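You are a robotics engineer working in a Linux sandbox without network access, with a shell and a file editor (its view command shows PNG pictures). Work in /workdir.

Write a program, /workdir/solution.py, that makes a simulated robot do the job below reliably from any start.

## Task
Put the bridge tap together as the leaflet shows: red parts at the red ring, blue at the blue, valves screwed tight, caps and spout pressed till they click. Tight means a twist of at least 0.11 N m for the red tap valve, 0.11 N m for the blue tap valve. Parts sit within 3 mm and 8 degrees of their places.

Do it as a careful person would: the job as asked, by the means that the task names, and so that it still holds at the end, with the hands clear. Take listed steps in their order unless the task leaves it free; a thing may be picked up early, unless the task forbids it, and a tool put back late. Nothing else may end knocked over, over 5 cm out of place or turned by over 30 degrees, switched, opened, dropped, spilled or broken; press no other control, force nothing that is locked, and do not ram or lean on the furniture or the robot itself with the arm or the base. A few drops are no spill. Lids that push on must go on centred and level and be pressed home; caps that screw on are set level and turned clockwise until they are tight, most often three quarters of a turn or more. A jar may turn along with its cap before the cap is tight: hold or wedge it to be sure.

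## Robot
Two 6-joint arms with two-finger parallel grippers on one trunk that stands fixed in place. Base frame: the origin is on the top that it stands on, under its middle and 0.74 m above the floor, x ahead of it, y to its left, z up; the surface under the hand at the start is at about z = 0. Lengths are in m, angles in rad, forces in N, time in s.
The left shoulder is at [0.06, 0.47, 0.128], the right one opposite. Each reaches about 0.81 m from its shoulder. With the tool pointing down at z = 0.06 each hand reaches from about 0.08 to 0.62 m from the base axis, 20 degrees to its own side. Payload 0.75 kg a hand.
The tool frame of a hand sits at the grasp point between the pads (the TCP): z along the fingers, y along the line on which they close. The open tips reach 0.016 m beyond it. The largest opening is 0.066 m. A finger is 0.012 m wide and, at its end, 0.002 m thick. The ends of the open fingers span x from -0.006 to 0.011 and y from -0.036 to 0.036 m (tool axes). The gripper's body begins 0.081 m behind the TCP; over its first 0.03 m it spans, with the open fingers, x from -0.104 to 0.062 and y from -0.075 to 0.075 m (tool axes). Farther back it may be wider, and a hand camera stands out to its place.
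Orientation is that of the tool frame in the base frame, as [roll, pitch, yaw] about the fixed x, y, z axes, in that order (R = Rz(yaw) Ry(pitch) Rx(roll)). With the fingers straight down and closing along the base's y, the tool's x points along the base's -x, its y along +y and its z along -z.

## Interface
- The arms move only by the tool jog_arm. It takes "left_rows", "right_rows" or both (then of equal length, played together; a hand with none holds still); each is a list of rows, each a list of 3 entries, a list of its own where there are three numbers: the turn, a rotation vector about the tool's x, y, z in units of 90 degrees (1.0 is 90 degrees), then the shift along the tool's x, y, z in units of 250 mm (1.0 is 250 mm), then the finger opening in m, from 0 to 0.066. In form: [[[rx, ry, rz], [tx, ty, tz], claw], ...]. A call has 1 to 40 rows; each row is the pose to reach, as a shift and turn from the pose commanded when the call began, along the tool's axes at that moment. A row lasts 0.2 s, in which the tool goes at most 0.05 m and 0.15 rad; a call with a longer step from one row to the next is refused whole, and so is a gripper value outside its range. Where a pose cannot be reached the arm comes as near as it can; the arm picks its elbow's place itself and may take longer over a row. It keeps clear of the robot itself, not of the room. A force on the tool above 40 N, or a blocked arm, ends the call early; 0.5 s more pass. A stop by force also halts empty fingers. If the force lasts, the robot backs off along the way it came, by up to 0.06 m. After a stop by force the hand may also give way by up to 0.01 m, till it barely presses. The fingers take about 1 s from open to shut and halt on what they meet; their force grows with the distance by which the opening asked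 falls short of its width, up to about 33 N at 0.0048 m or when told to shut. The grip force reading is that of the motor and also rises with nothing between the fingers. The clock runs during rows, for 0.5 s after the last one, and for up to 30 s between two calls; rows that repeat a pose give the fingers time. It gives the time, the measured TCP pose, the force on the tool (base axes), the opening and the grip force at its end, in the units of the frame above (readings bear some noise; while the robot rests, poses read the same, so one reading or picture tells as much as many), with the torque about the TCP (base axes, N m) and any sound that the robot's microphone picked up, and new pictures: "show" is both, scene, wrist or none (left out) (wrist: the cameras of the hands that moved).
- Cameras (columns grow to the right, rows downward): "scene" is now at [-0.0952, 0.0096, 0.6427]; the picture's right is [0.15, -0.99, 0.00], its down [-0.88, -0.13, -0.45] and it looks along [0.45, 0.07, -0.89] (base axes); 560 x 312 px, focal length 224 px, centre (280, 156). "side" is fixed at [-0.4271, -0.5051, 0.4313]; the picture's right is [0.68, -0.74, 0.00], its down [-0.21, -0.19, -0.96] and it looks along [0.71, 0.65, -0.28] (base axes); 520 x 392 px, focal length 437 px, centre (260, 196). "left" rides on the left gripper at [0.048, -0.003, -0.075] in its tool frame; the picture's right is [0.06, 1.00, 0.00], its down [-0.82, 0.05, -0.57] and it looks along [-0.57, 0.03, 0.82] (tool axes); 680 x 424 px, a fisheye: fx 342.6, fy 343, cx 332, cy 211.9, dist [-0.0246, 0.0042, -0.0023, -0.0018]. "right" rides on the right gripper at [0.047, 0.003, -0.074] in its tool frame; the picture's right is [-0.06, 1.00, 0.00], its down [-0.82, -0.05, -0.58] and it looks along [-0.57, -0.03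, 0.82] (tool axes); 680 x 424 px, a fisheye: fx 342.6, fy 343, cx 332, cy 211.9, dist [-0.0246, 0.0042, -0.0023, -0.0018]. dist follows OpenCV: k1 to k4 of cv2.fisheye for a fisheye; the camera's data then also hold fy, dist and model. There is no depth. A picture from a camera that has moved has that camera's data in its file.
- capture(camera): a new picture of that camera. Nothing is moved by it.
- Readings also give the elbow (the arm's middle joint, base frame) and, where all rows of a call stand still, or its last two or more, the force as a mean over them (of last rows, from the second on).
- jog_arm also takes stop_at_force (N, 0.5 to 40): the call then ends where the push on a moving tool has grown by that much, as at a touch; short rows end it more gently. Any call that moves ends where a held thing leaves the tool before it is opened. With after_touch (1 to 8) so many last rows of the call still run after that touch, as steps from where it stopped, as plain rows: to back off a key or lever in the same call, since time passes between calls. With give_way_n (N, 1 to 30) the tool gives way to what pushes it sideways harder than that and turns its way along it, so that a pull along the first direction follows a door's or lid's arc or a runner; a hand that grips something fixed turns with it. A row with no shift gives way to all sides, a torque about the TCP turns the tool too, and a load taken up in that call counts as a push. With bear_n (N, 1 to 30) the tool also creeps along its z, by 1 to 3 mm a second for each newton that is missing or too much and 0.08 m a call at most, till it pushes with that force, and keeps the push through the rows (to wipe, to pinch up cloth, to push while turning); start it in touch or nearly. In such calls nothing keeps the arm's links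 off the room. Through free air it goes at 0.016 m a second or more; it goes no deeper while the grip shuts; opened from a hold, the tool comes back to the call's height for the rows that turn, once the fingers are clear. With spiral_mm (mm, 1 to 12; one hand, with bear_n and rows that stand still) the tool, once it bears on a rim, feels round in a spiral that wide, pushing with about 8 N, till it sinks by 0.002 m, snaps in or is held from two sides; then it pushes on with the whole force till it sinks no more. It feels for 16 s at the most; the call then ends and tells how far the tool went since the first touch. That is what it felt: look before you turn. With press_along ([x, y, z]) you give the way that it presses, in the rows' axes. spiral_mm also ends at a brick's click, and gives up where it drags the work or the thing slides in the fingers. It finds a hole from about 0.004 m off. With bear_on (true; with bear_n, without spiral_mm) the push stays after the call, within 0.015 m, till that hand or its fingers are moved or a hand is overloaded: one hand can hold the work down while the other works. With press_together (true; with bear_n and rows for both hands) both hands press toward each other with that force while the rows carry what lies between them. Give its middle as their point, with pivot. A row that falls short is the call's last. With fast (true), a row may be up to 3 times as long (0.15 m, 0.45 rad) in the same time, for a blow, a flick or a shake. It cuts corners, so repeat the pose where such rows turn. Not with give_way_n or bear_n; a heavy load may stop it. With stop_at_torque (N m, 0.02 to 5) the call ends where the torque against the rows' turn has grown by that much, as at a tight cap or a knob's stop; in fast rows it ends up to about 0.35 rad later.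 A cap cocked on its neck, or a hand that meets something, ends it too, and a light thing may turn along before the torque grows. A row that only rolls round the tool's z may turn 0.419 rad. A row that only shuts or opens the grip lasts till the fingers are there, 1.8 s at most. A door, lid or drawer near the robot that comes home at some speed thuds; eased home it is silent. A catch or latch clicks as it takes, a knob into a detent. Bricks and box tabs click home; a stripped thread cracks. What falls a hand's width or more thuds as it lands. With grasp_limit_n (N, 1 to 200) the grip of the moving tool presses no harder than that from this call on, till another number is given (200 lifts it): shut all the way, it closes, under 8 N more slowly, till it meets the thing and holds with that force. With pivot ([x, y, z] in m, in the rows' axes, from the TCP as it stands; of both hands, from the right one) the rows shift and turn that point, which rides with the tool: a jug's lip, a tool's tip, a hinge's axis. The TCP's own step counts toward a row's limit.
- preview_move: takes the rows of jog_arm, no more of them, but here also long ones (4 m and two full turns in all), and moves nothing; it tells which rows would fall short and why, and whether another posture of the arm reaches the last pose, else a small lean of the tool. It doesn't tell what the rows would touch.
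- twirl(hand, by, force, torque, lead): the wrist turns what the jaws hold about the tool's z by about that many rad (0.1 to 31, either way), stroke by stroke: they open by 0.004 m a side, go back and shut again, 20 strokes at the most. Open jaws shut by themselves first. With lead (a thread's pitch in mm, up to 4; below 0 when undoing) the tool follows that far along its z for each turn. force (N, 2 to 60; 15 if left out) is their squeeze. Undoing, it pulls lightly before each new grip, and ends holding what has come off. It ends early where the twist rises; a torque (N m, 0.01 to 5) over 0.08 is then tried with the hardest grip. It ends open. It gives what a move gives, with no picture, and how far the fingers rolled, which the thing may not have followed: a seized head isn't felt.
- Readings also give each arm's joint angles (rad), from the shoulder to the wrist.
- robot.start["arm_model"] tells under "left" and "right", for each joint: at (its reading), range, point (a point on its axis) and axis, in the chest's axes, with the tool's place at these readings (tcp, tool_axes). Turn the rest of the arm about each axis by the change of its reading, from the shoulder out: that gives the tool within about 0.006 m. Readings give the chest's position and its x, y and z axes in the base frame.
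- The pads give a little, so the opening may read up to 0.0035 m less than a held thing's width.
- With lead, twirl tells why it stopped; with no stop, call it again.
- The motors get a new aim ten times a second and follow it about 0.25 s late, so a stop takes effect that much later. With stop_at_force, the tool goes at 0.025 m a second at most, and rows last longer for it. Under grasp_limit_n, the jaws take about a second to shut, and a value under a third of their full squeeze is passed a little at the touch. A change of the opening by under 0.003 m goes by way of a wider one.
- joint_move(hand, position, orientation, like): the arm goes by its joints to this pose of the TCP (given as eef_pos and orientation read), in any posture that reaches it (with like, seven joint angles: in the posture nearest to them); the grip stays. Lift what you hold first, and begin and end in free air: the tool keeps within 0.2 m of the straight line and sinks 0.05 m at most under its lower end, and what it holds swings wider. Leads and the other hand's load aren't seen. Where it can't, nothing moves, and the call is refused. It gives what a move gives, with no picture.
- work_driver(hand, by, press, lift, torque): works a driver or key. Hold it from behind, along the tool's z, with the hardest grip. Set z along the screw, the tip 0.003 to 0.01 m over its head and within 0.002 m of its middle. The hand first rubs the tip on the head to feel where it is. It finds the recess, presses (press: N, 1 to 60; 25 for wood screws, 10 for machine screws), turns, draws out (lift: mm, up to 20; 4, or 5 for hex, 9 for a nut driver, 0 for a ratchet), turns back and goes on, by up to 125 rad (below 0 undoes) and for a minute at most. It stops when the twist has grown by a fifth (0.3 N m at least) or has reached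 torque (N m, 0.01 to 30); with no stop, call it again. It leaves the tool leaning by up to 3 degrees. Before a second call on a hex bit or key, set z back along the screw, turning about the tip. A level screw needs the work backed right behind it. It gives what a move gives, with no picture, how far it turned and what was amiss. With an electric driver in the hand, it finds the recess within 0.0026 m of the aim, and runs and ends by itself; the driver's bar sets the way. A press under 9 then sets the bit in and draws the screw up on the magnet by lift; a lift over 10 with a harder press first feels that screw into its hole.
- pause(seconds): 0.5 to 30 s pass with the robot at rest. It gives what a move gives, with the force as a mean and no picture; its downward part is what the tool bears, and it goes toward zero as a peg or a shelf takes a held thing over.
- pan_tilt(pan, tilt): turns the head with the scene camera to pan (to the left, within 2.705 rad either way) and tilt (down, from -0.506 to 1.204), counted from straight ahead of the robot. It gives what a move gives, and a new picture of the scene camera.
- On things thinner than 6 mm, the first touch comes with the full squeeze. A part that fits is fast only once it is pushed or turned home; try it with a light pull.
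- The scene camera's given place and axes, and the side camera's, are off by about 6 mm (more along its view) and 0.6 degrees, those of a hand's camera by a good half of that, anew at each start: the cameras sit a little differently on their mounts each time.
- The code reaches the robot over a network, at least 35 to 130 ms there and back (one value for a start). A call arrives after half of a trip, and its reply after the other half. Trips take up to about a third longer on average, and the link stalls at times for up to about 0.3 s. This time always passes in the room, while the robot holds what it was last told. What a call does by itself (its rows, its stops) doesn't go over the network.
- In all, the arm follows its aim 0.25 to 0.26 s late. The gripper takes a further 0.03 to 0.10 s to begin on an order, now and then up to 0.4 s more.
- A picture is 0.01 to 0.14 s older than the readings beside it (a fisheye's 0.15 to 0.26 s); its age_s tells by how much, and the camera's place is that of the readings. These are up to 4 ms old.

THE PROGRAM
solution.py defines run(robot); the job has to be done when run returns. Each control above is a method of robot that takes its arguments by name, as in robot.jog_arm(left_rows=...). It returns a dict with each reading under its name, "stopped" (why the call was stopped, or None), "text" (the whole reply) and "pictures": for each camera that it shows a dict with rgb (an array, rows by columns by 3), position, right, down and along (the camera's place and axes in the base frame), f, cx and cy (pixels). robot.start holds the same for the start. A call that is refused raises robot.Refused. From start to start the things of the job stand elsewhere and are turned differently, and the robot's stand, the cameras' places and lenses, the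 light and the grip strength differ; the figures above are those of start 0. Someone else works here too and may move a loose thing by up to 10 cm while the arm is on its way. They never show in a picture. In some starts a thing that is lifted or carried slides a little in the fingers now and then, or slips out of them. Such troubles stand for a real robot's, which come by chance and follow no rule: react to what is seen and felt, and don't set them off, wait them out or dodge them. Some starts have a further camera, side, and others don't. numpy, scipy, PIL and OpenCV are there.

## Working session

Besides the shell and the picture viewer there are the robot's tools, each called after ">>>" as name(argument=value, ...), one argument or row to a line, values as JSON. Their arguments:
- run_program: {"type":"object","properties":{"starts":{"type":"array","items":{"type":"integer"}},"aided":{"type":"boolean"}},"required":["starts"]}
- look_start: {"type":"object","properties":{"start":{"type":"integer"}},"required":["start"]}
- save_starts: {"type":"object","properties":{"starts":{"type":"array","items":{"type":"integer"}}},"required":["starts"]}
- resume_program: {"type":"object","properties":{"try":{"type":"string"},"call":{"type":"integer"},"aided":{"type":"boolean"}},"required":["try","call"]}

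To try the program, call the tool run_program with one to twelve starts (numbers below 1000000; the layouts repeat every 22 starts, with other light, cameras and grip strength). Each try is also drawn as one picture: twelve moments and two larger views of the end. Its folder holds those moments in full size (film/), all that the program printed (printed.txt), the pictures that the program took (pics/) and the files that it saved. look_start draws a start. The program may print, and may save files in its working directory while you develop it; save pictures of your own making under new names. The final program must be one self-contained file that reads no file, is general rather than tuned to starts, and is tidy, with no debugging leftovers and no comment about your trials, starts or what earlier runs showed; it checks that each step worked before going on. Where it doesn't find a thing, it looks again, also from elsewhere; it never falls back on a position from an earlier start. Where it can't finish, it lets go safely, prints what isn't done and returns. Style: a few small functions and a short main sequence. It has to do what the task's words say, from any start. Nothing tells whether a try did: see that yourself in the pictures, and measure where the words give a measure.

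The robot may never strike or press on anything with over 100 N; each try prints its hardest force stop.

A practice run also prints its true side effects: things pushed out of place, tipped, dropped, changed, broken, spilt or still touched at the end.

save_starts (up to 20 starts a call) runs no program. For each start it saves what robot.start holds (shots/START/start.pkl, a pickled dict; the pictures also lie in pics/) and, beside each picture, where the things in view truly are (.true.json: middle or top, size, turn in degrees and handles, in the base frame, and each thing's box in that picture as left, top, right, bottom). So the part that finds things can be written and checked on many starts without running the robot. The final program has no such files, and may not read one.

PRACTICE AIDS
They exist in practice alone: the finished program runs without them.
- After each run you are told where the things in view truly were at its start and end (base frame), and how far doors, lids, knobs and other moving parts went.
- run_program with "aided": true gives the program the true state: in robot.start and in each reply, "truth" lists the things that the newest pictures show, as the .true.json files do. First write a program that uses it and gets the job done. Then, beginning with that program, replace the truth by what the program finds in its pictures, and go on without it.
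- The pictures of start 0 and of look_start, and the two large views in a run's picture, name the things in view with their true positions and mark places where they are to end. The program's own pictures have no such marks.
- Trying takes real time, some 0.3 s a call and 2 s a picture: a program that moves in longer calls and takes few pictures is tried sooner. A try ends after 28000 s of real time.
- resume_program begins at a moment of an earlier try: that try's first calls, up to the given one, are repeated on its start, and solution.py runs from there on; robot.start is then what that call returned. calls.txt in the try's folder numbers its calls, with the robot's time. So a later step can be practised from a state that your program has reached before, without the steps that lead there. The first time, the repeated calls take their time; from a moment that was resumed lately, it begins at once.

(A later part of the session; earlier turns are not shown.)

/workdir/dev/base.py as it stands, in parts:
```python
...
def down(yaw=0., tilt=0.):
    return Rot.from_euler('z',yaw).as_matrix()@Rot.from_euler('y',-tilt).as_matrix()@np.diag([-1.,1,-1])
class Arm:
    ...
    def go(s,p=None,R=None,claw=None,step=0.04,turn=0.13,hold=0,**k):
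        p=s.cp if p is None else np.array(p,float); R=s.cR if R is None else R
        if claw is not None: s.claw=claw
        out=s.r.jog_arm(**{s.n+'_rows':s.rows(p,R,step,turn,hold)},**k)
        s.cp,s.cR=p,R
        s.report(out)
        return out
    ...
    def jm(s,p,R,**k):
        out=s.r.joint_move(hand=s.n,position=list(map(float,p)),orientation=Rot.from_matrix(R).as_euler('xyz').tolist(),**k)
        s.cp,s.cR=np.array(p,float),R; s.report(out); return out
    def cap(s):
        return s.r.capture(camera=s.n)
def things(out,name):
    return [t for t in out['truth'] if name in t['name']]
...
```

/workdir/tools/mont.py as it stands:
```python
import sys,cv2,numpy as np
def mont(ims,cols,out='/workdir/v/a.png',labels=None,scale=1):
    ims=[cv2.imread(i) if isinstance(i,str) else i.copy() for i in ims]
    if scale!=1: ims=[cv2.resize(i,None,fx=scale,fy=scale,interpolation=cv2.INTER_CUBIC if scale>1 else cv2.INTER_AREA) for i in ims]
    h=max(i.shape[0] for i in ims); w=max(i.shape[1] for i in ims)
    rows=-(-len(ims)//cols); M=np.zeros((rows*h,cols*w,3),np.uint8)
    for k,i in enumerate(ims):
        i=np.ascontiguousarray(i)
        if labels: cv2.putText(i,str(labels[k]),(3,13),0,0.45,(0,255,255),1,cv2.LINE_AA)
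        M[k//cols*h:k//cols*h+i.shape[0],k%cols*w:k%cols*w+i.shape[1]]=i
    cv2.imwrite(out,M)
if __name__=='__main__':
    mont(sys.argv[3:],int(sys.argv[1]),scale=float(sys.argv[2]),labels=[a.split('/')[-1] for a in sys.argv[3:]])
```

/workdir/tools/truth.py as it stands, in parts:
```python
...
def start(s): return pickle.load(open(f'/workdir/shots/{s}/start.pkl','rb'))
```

View /workdir/v/b.png

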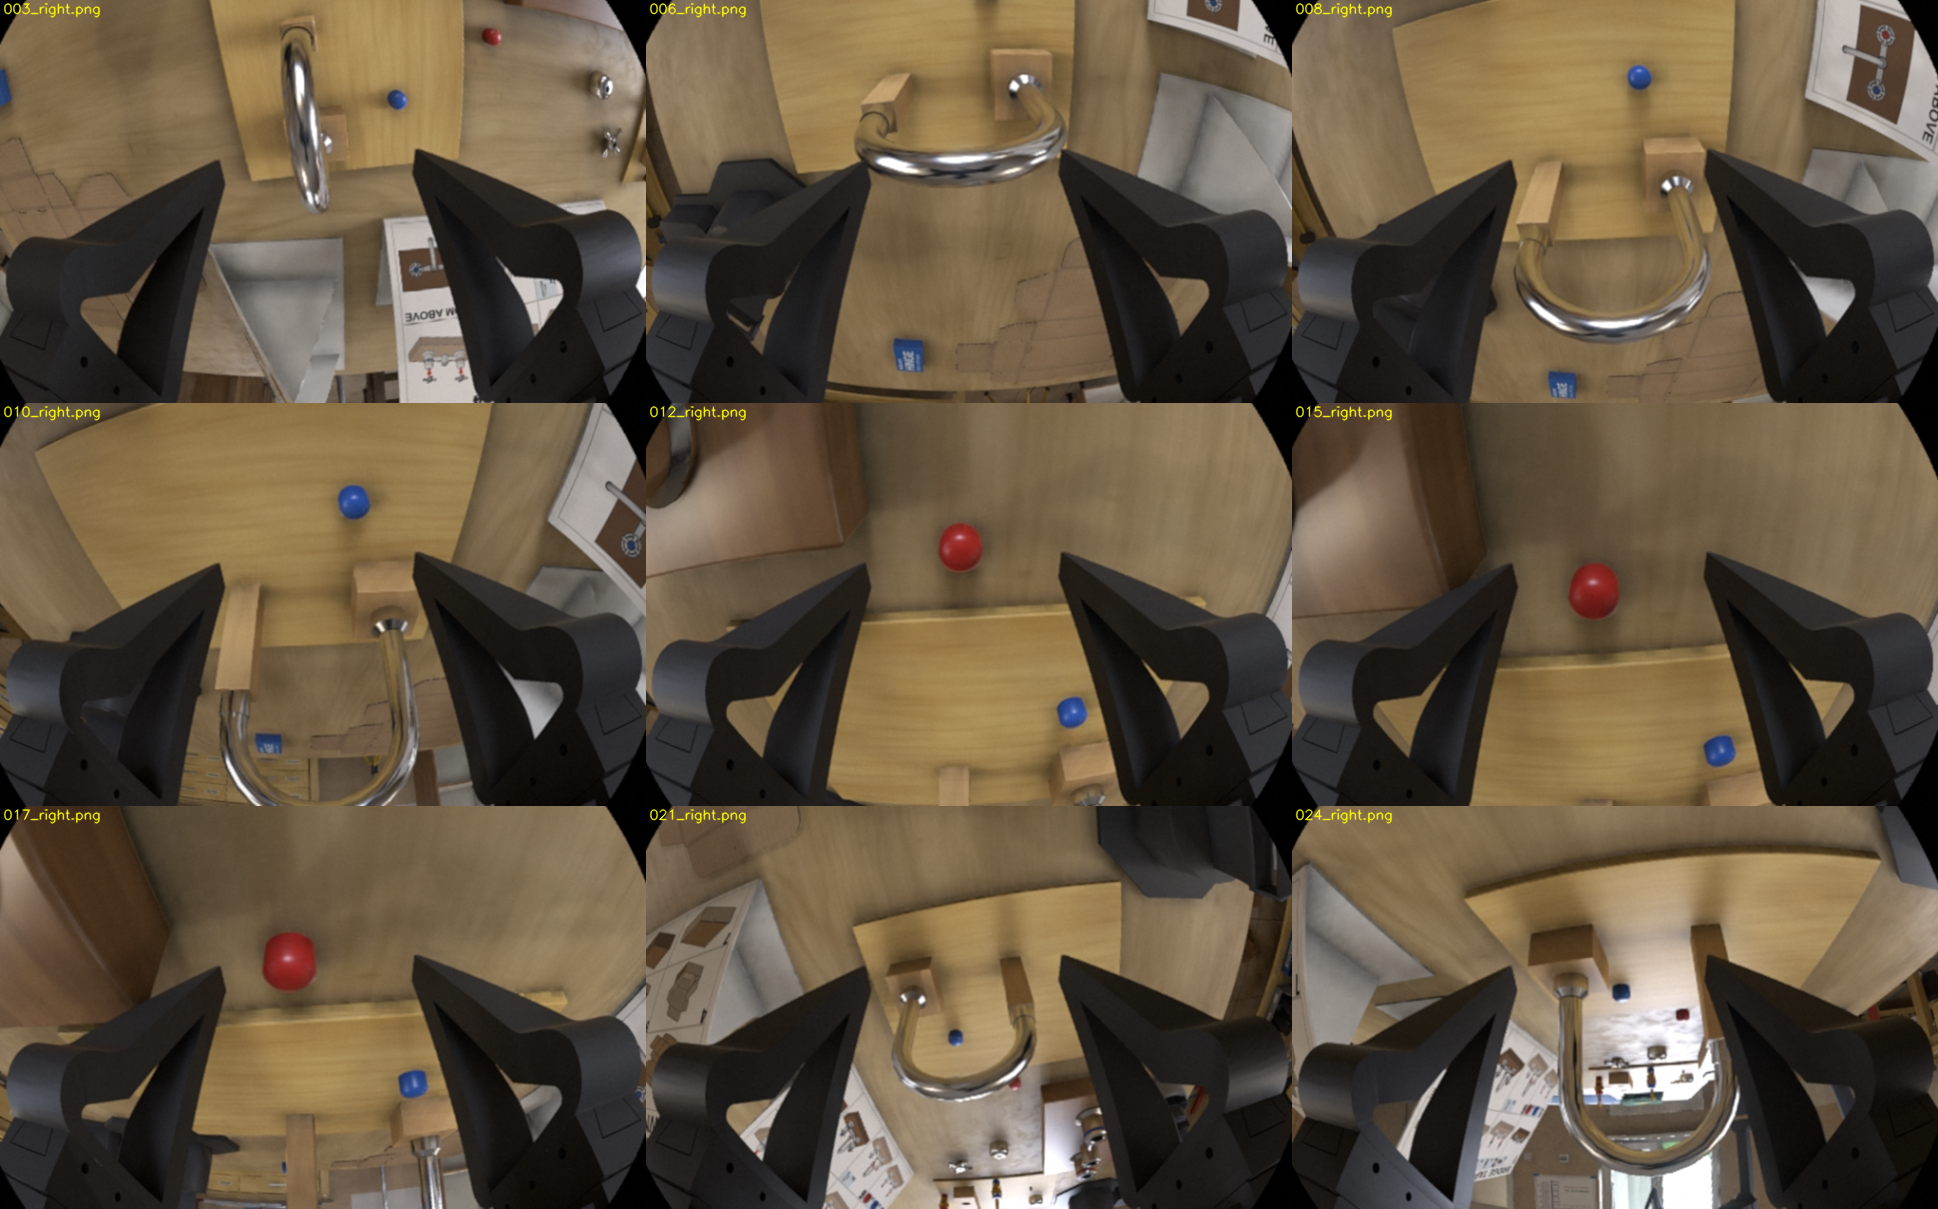

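View /workdir/v/a.png

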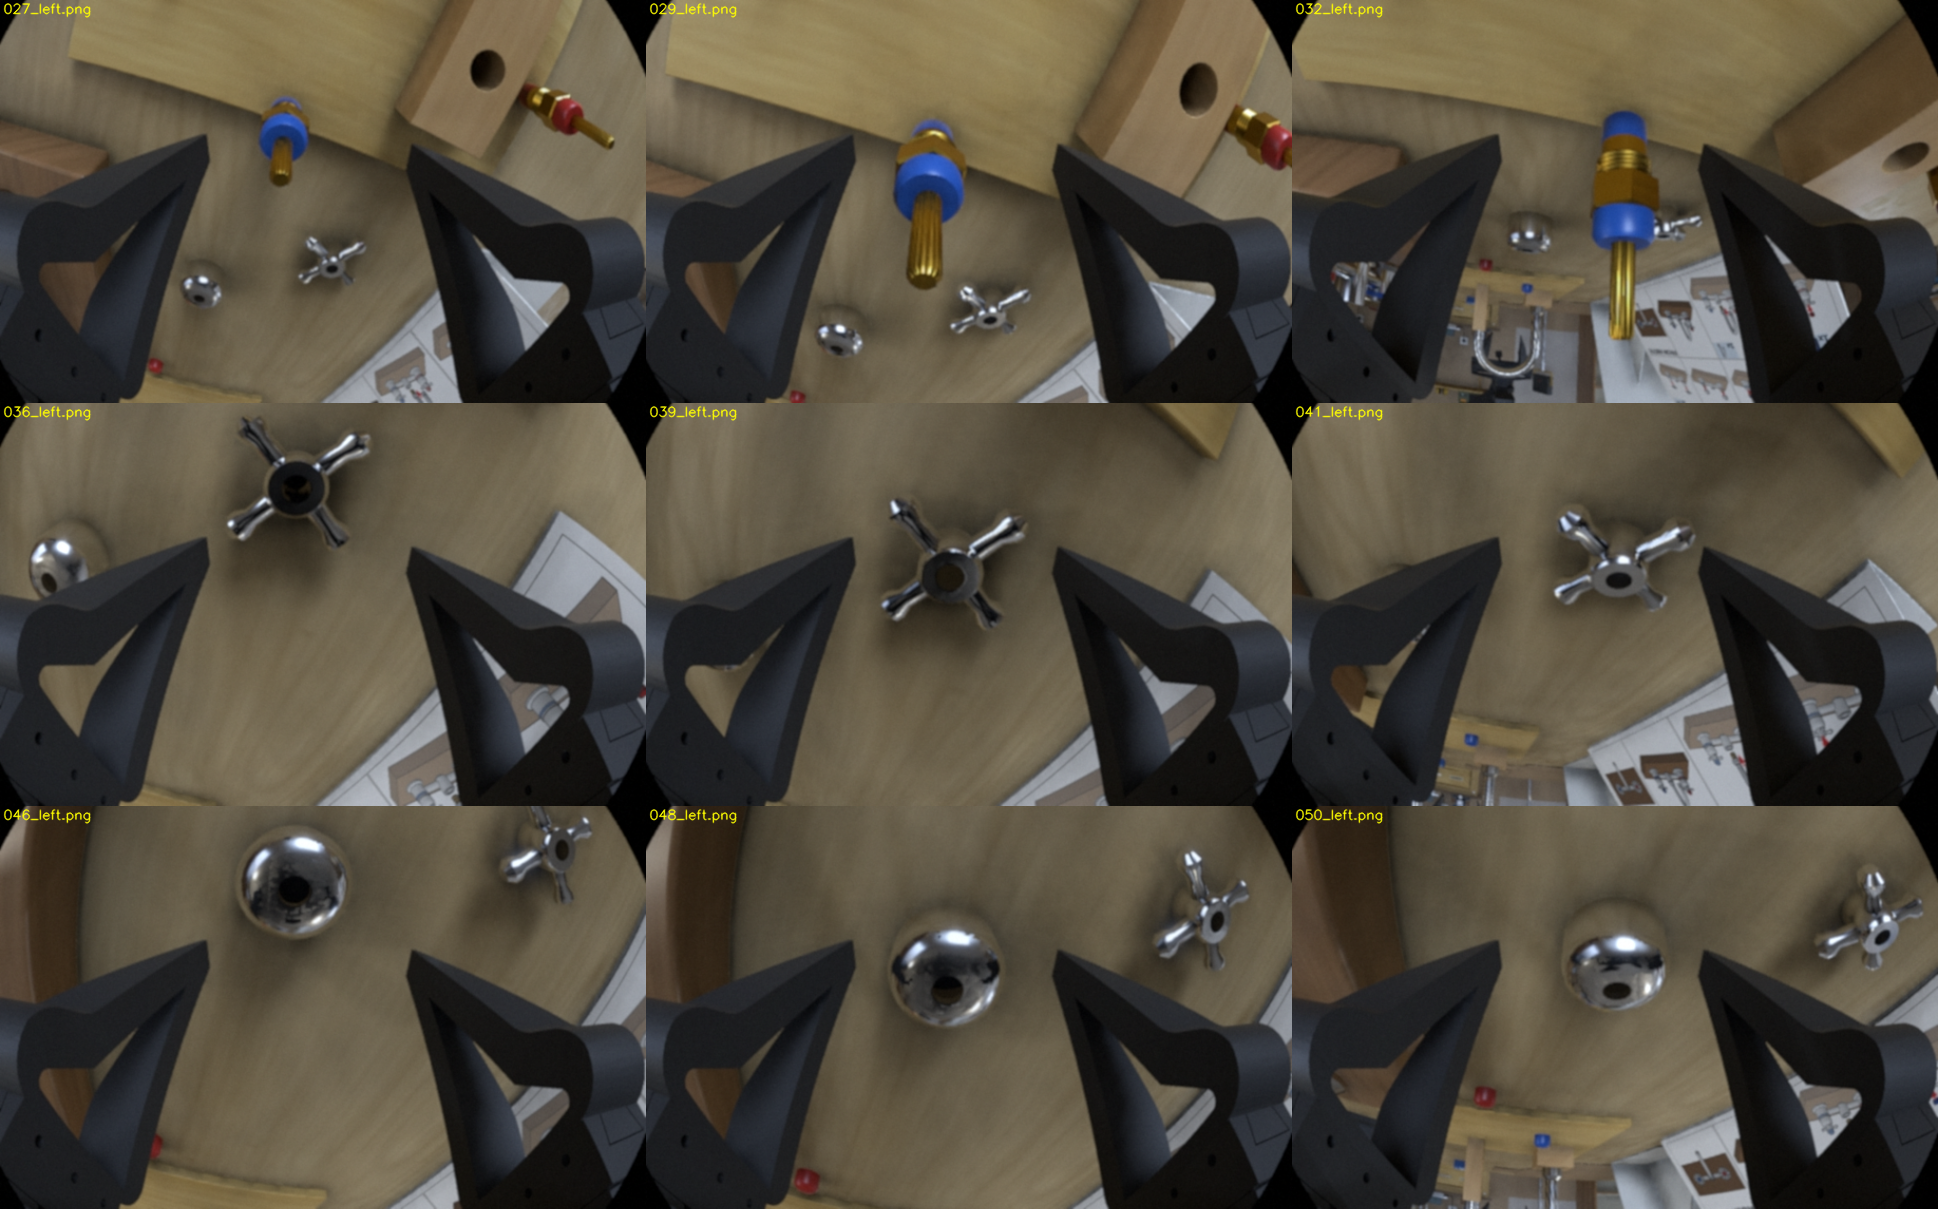

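```bash
cd /workdir; cat > tools/kin.py <<'E'
import numpy as np
from scipy.spatial.transform import Rotation as Rot
class Kin:
    def __init__(s,m):
        k=[0,1,3,4,5,6]
        s.at=np.array(m['at'])[k]; s.pt=np.array(m['point'])[k]+[0,0,0.128]; s.ax=np.array(m['axis'])[k]; s.ax/=np.linalg.norm(s.ax,axis=1)[:,None]
        s.p=np.array(m['tcp'])+[0,0,0.128]; s.R=Rot.from_matrix(np.array(m['tool_axes']).T).as_matrix(); s.rng=np.array(m['range'])[k]
    def fk(s,q,jac=False):
        R=np.eye(3); t=np.zeros(3); A=[];P=[]
        for i in range(6):
            A.append(R@s.ax[i]); P.append(R@s.pt[i]+t)
            Ri=Rot.from_rotvec(s.ax[i]*(q[i]-s.at[i])).as_matrix()
            t=t+R@(s.pt[i]-Ri@s.pt[i]); R=R@Ri
        p=R@s.p+t
        if jac:
            A=np.array(A); return p,R@s.R,np.vstack([np.cross(A,p-np.array(P)).T,A.T])
        return p,R@s.R
    def ik(s,p,R,q):
        q=np.array(q,float)
        for _ in range(30):
            a,B,J=s.fk(q,True); e=np.r_[p-a,Rot.from_matrix(R@B.T).as_rotvec()]
            if np.abs(e).max()<1e-7: break
            q+=np.linalg.solve(J.T@J+1e-8*np.eye(6),J.T@e)
        return q
def Q(o,h): return np.array(o[h+'_joint angles'])[[0,1,3,4,5,6]]
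def pose(o,h): return np.array(o[h+'_eef_pos']),Rot.from_euler('xyz',o[h+'_orientation']).as_matrix()
E
cat > tools/a2.py <<'E'
import sys,pickle; sys.path.insert(0,'/workdir/tools')
from kin import *
np.set_printoptions(precision=1,suppress=True,linewidth=170)
L=pickle.load(open(sys.argv[1]+'/log.pkl','rb'))
h='left'; K=Kin(L[0][2]['arm_model'][h]); cp=None; qp=None
print(K.fk(np.zeros(6))); 
for i,(n,k,o) in enumerate(L):
    if n=='joint_move' and k['hand']==h: cp=np.array(k['position']); cR=Rot.from_euler('xyz',k['orientation']).as_matrix()
    elif n=='jog_arm' and h+'_rows' in k and cp is not None:
        r=k[h+'_rows'][-1]; cp=cp+cR@np.array(r[1])*.25; cR=cR@Rot.from_rotvec(np.array(r[0])*np.pi/2).as_matrix()
    else: continue
    q=Q(o,h); p,R=pose(o,h); a,B,J=K.fk(q,True); qm=K.ik(p,R,q); qc=K.ik(cp,cR,q)
    tau=J.T@np.r_[o[h+'_force'],o[h+'_ft_torque']]
    if qp is not None and i<72: print(i,'fk',np.round(np.linalg.norm(a-p)*1e3,1),'dq',(qc-qp)*1e3,'err',(qm-qc)*1e3,'tau',tau)
    qp=qc
E
python3 tools/a2.py runs/004_start0
```

```text
(array([0.1, 0.5, 0.9]), array([[ 1.,  0., -0.],
       [-0.,  1., -0.],
       [ 0.,  0.,  1.]]))
22 fk 0.3 dq [  36.4  104.3  191.6   -0.  -295.9   36.6] err [-3.4  6.5 -2.8  2.4  3.5 -4.9] tau [-0.  -1.4 -1.4 -0.1  0.1 -0.1]
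24 fk 0.6 dq [   7.1   84.9   81.2   -0.  -166.1    7.1] err [ -8.5   5.8  -5.    2.6   6.3 -10.5] tau [ 0.1 -1.3 -1.2 -0.1  0.1 -0. ]
26 fk 0.6 dq [ -287.   -218.3   414.6   901.6  -445.9 -1013. ] err [ 1.8 18.8 -3.1 -7.9  3.7  7.1] tau [-0.5  0.7 -2.1  0.2 -1.1 -0.1]
28 fk 0.6 dq [ 259.4   58.7 -515.4 -901.6  706.2  985.3] err [-6.6  1.6 11.9  2.  -0.5 -7.7] tau [-0.1  0.6  3.   0.   1.4 -0. ]
29 fk 0.6 dq [  98.8  422.  -564.3    0.1  142.3   98.8] err [ 1.1  3.7 17.8 -0.4 -6.  -3.4] tau [ 0.2  1.1  3.9  0.1  2.2 -0. ]
30 fk 0.7 dq [  23.4  167.2   59.5   -0.  -226.7   23.5] err [-4.2  7.5 -1.   0.4  5.8 -4.9] tau [-0.1 -1.  -0.4 -0.   0.4 -0. ]
32 fk 0.4 dq [-23.4 -69.4 117.7  -0.  -48.3 -23.4] err [ 1.7 34.7 -3.6  0.3  3.6  2.2] tau [ 0.4  0.2 -3.9  0.2 -2.6  0. ]
34 fk 0.6 dq [-104.1 -199.2  361.   350.6 -474.8 -350.3] err [ 1.9 28.5 -1.4 -7.9  8.1  4.9] tau [-0.3  0.3 -3.4  0.1 -1.9 -0.1]
36 fk 0.4 dq [ 104.1  101.4 -538.2 -350.5  749.7  350.2] err [ 0.5  6.9 14.2 -0.4 -5.6 -1.9] tau [0.  1.2 3.9 0.1 2.1 0. ]
37 fk 0.8 dq [238.6 -27.   41.1   0.2 -14.  238.6] err [ 1.1 27.6  4.6 -3.   1.  -3.9] tau [ 0.2  1.  -1.9  0.1 -2.1  0. ]
38 fk 0.4 dq [  11.8  175.4   50.6   -0.  -226.    11.8] err [-2.6  8.1 -1.7 -3.7  6.2 -3.8] tau [-0.1 -1.6 -1.  -0.1  0.1 -0. ]
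40 fk 0.2 dq [-11.8 -74.1 124.6  -0.  -50.5 -11.8] err [ 1.5 33.2  1.4 -2.5  0.7  2.1] tau [ 0.1  0.4 -3.8 -0.1 -2.7 -0. ]
42 fk 0.8 dq [ -54.  -220.3  389.   199.7 -546.  -202.4] err [ 2.7 27.4  1.  -5.1  5.   6.2] tau [ 0.1  0.7 -2.7  0.  -1.5 -0.1]
44 fk 0.3 dq [  54.   119.  -564.3 -199.7  822.5  202.3] err [ 0.   1.3 19.2  1.8 -7.7 -2.9] tau [-0.2  1.   4.  -0.   2.3 -0. ]
45 fk 0.3 dq [ 191.3  247.7 -465.2    0.2  217.5  191.3] err [  3.9  -0.6  27.1   1.1 -12.4  -1.7] tau [-0.1  1.3  3.8 -0.1  2.7 -0. ]
46 fk 0.9 dq [-3.6  3.7 -6.3 -0.   2.6 -3.6] err [ 3.8  3.8 17.2  1.1 -7.   3.2] tau [0.  1.5 4.4 0.1 3.1 0. ]
47 fk 0.6 dq [-3.6  3.7 -6.4 -0.   2.6 -3.6] err [ 3.6  2.9 17.8  1.1 -6.6  3.1] tau [-0.1  1.6  4.2  0.   3.   0. ]
48 fk 0.3 dq [-3.6  3.8 -6.5 -0.   2.7 -3.6] err [ 5.   1.9 21.5  1.1 -9.3  4.4] tau [0.4 1.9 4.6 0.2 3.2 0. ]
49 fk 0.9 dq [-3.6  3.8 -6.6 -0.   2.7 -3.6] err [ 3.8  2.8 22.   0.9 -8.7  3.2] tau [0.2 1.1 4.  0.1 3.1 0.1]
50 fk 0.7 dq [-3.6  3.9 -6.7 -0.   2.8 -3.6] err [  3.6   2.5  22.1   0.9 -10.6   3.1] tau [0.4 1.6 4.3 0.2 3.1 0. ]
51 fk 0.8 dq [-3.5  4.  -6.8 -0.   2.9 -3.5] err [ 4.3  5.9 15.3  0.9 -7.1  3.7] tau [0.2 1.8 4.5 0.1 3.2 0. ]
52 fk 0.6 dq [ 1.8 -2.   3.4  0.  -1.4  1.8] err [ 2.6  8.3 10.8  0.9 -5.   2. ] tau [ 0.2 -0.6  0.1  0.1  0.4 -0. ]
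53 fk 0.6 dq [ 1.8 -2.   3.4  0.  -1.4  1.8] err [ 0.7  9.8  8.8  0.9 -4.6  0.2] tau [ 0.  -0.6  0.2  0.   0.5 -0. ]
54 fk 0.6 dq [ 1.8 -2.   3.4  0.  -1.4  1.8] err [-1.  11.8  5.8  0.9 -3.5 -1.6] tau [-0.7 -1.6 -1.3 -0.2 -0.3  0. ]
55 fk 0.8 dq [ 1.8 -1.9  3.3  0.  -1.4  1.8] err [-2.9 15.9  4.5  0.6 -1.3 -3.5] tau [-0.1 -1.2 -2.5 -0.  -1.5  0. ]
56 fk 0.6 dq [ 3.6 -3.8  6.6  0.  -2.7  3.6] err [-1.8 19.5  1.6  0.7 -0.1 -2.3] tau [-0.2 -1.1 -3.2 -0.1 -2.3 -0. ]
57 fk 0.5 dq [ 3.6 -3.8  6.5  0.  -2.7  3.6] err [-2.  22.6  9.1  0.4 -3.7 -2.6] tau [-0.1 -0.8 -3.7 -0.1 -3.  -0. ]
58 fk 0.7 dq [ 3.6 -3.7  6.4  0.  -2.6  3.6] err [-3.7 25.4  4.8  0.5 -2.1 -4.3] tau [ 0.1 -1.4 -3.8  0.1 -2.8 -0.1]
59 fk 0.2 dq [ 3.6 -3.7  6.3  0.  -2.6  3.6] err [-2.4 29.5  4.9  0.4  0.7 -2.9] tau [-0.5 -1.2 -4.4 -0.2 -3.4 -0. ]
60 fk 0.4 dq [ 3.6 -3.6  6.2  0.  -2.5  3.6] err [-3.3 32.3  1.4  0.4  2.3 -3.9] tau [ 0.3 -1.1 -5.   0.1 -3.9  0. ]
61 fk 0.5 dq [ 3.6 -3.6  6.1  0.  -2.5  3.6] err [-4.3 34.5  2.9  0.4  2.6 -4.8] tau [-0.  -0.6 -4.9  0.  -4.2 -0. ]
62 fk 0.5 dq [-1.8  1.8 -3.  -0.   1.2 -1.8] err [-1.7 32.   8.8  0.4 -0.8 -2.3] tau [-0.2  1.3 -0.4 -0.1 -1.2 -0. ]
63 fk 0.6 dq [-1.8  1.8 -3.  -0.   1.3 -1.8] err [ 0.1 30.6 10.5  0.5 -1.1 -0.4] tau [-0.1  1.2 -0.8  0.1 -1.3  0. ]
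64 fk 0.8 dq [-1.8  1.8 -3.1 -0.   1.3 -1.8] err [ 1.8 28.1 14.1  0.5 -3.2  1.2] tau [ 0.   1.8  0.8 -0.  -0.3  0. ]
65 fk 0.5 dq [-1.8  1.8 -3.1 -0.   1.3 -1.8] err [ 3.6 25.2 18.7  0.5 -4.9  3. ] tau [ 0.4  1.6  0.7  0.2 -0.2  0. ]
66 fk 0.8 dq [-1.5 -8.5 14.5 -0.  -6.  -1.5] err [ 2.9 34.4  1.4  0.4  3.3  2.4] tau [ 0.  -0.7 -4.6  0.1 -3.8  0. ]
67 fk 0.9 dq [-1.6 -8.4 14.2 -0.  -5.8 -1.6] err [ 3.3 35.   2.   0.3  3.1  2.8] tau [ 0.1 -0.8 -5.   0.1 -4.1  0. ]
68 fk 0.5 dq [-1.6 -8.3 14.  -0.  -5.7 -1.6] err [ 3.5 37.3 -3.5  0.3  5.2  3. ] tau [ 0.1 -0.6 -4.7  0.1 -3.9  0. ]
69 fk 0.8 dq [-1.6 -8.2 13.7 -0.  -5.6 -1.6] err [ 2.9 34.6  2.6  0.2  1.8  2.3] tau [-0.3 -0.6 -4.8 -0.1 -3.9  0. ]
70 fk 0.7 dq [-1.6 -8.1 13.5 -0.  -5.4 -1.6] err [ 2.6 33.8  0.2  0.1  5.   2. ] tau [ 0.  -0.9 -4.9  0.  -3.8  0. ]
71 fk 0.1 dq [-1.6 -8.  13.3 -0.  -5.3 -1.6] err [ 2.1 32.5  3.7  0.1  2.9  1.5] tau [-0.1 -0.5 -4.7 -0.  -3.8  0. ]
```

```bash
cd /workdir; python3 -c "
import sys; sys.path.insert(0,'tools')
from mont import *
def c(f,x,y,s=100): 
    im=cv2.imread(f); im=cv2.copyMakeBorder(im,100,100,100,100,0); im=im[y-s+100:y+s+100,x-s+100:x+s+100]; return np.clip(255*(im/255.)**0.7,0,255).astype('uint8')[::-1,::-1]
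a='runs/003_start0/pics/'; b='runs/004_start0/pics/'
mont([c(a+'028_left.png',292,130),c(a+'031_left.png',310,180),c(a+'026_left.png',302,140),c(a+'036_left.png',200,120),c(b+'032_left.png',348,200),c(b+'029_left.png',298,215),c(b+'048_left.png',315,170),c(b+'039_left.png',322,175),c(b+'017_right.png',305,165)],3,scale=2.7)
"
```

```text
(no output)
```

View /workdir/v/a.png

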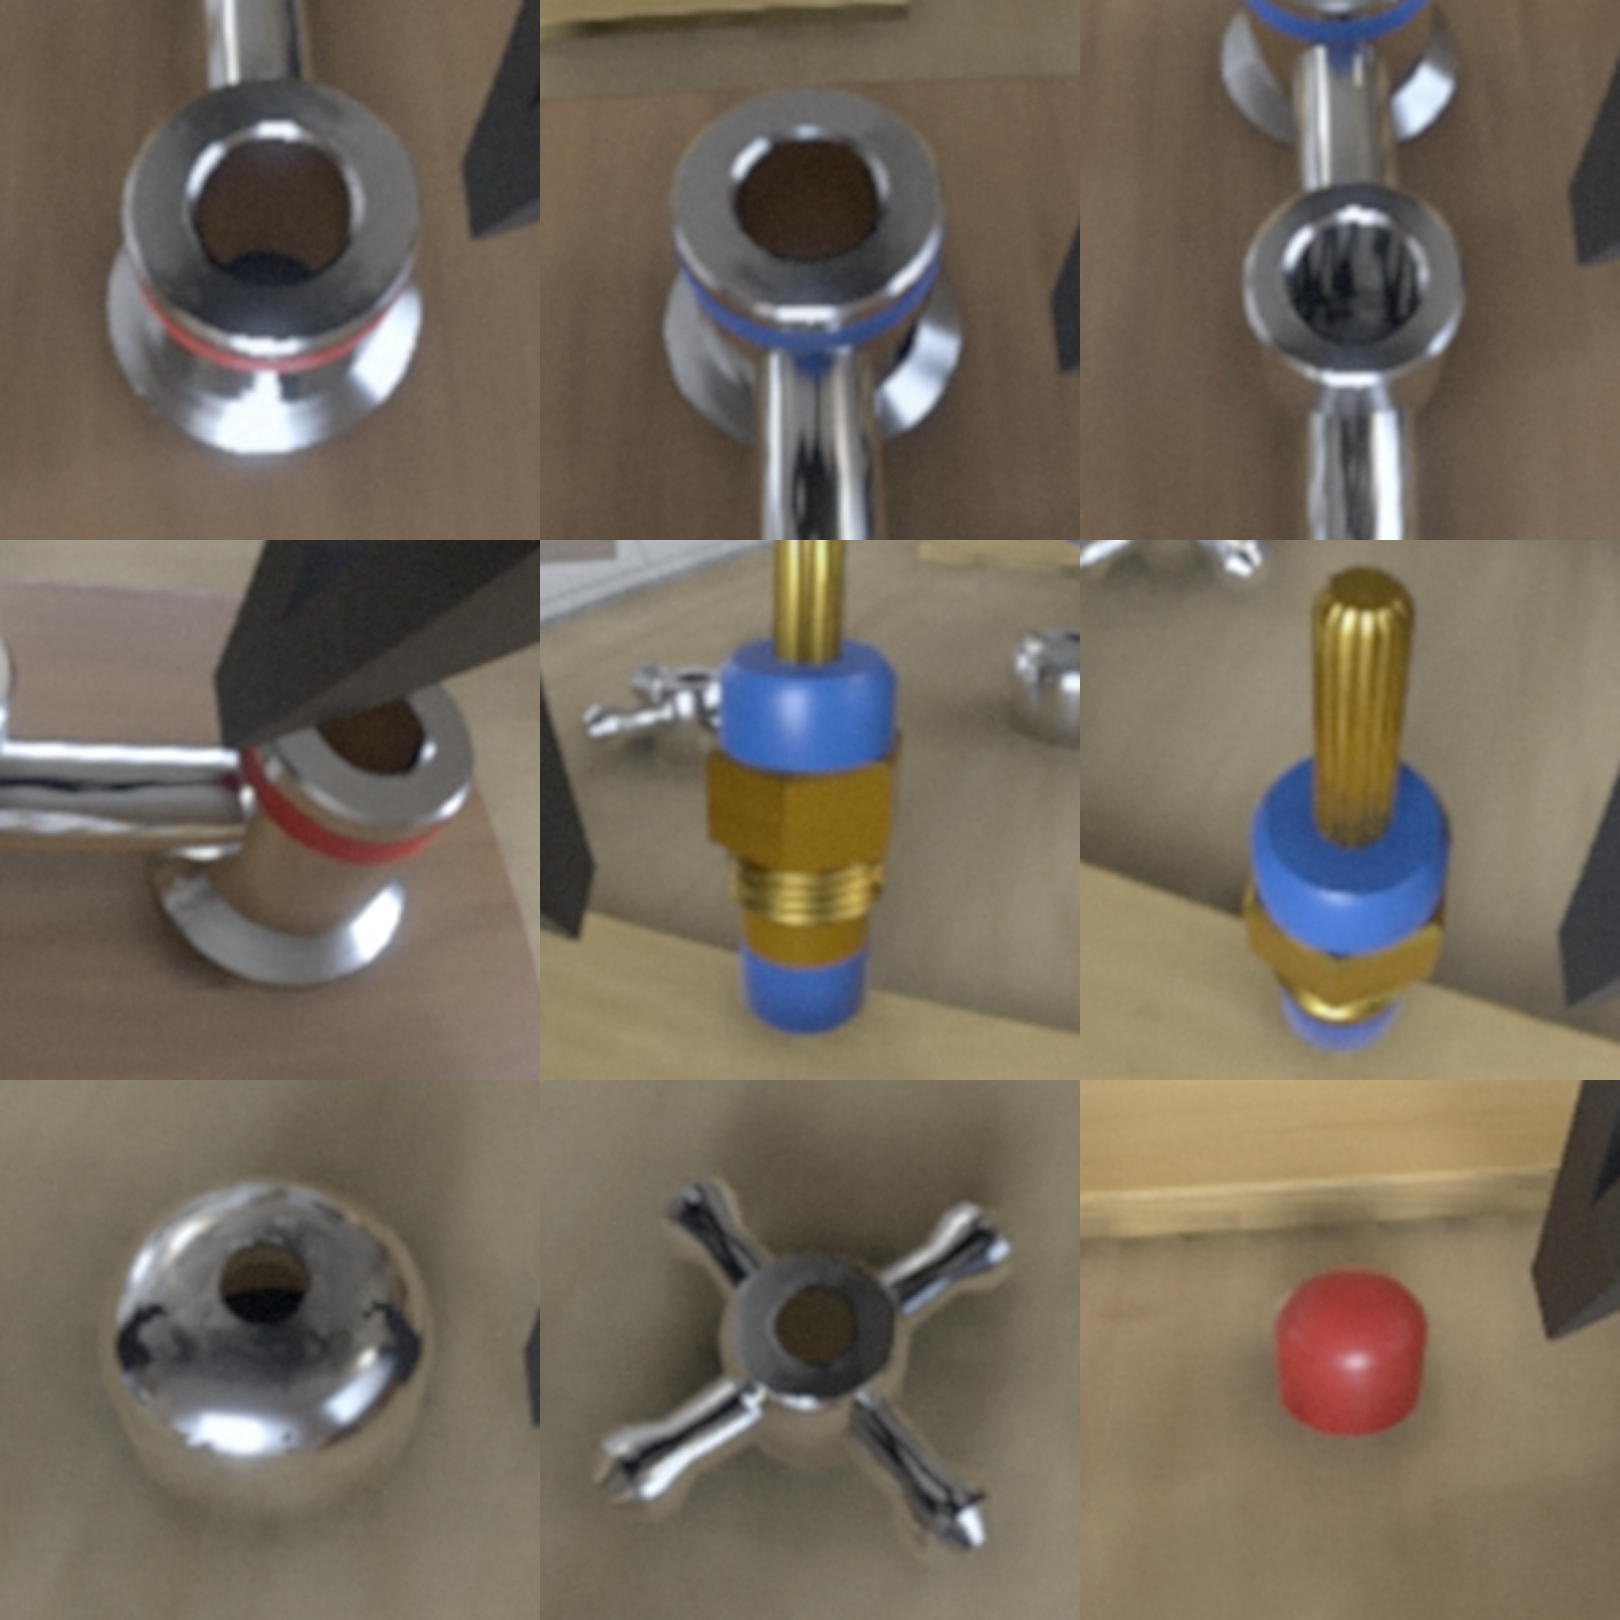

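```bash
cd /workdir; cat > dev/e3.py <<'E'
def main(r):
    arms={'left':Arm(r,'left'),'right':Arm(r,'right')}
    b=things(r.start,'body')[0]; c=np.array(b['centre'][:2]); ya=np.radians(b['yaw']); u=np.array([np.cos(ya),np.sin(ya)])
    arms['right'].go(arms['right'].cp+[0,-0.08,0.03]); arms['right'].jm([0.3,-0.5,0.3],down(0))
    rng=np.random.default_rng(0)
    for h,sg in (('left',1),('right',-1)):
        A=arms[h]; K=Kin(r.start['arm_model'][h]); sh=np.array([0.06,0.47*sg])
        first=True
        for dy in (0,-0.7,-1.4,-2.1,-2.8,-1.4,0,0.7,1.4,2.1,2.8,1.4,0,0,0,0,0,0):
            for _ in range(50):
                p=np.r_[c+u*rng.uniform(-.07,.07)+rng.uniform(-.02,.02,2),rng.uniform(0.14,0.2)]
                hd=np.arctan2(*(p[:2]-sh)[::-1]); R=Rot.from_rotvec([*rng.uniform(-.12,.12,2),0]).as_matrix()@down(hd+dy)
                if np.linalg.norm(p-R[:,2]*0.2-[*sh,0.128])<0.595: break
            else: continue
            if first: A.jm([*(sh+(p[:2]-sh)*0.8),0.24],down(hd)); first=False
            A.go(p,R,hold=1); A.cap()
        A.go([*(sh+(p[:2]-sh)*0.8),0.26],down(hd)); A.jm([0.3,0.5*sg,0.3],down(0))
E
cat dev/base.py tools/kin.py dev/e3.py > solution.py
```

```text
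(no output)
```

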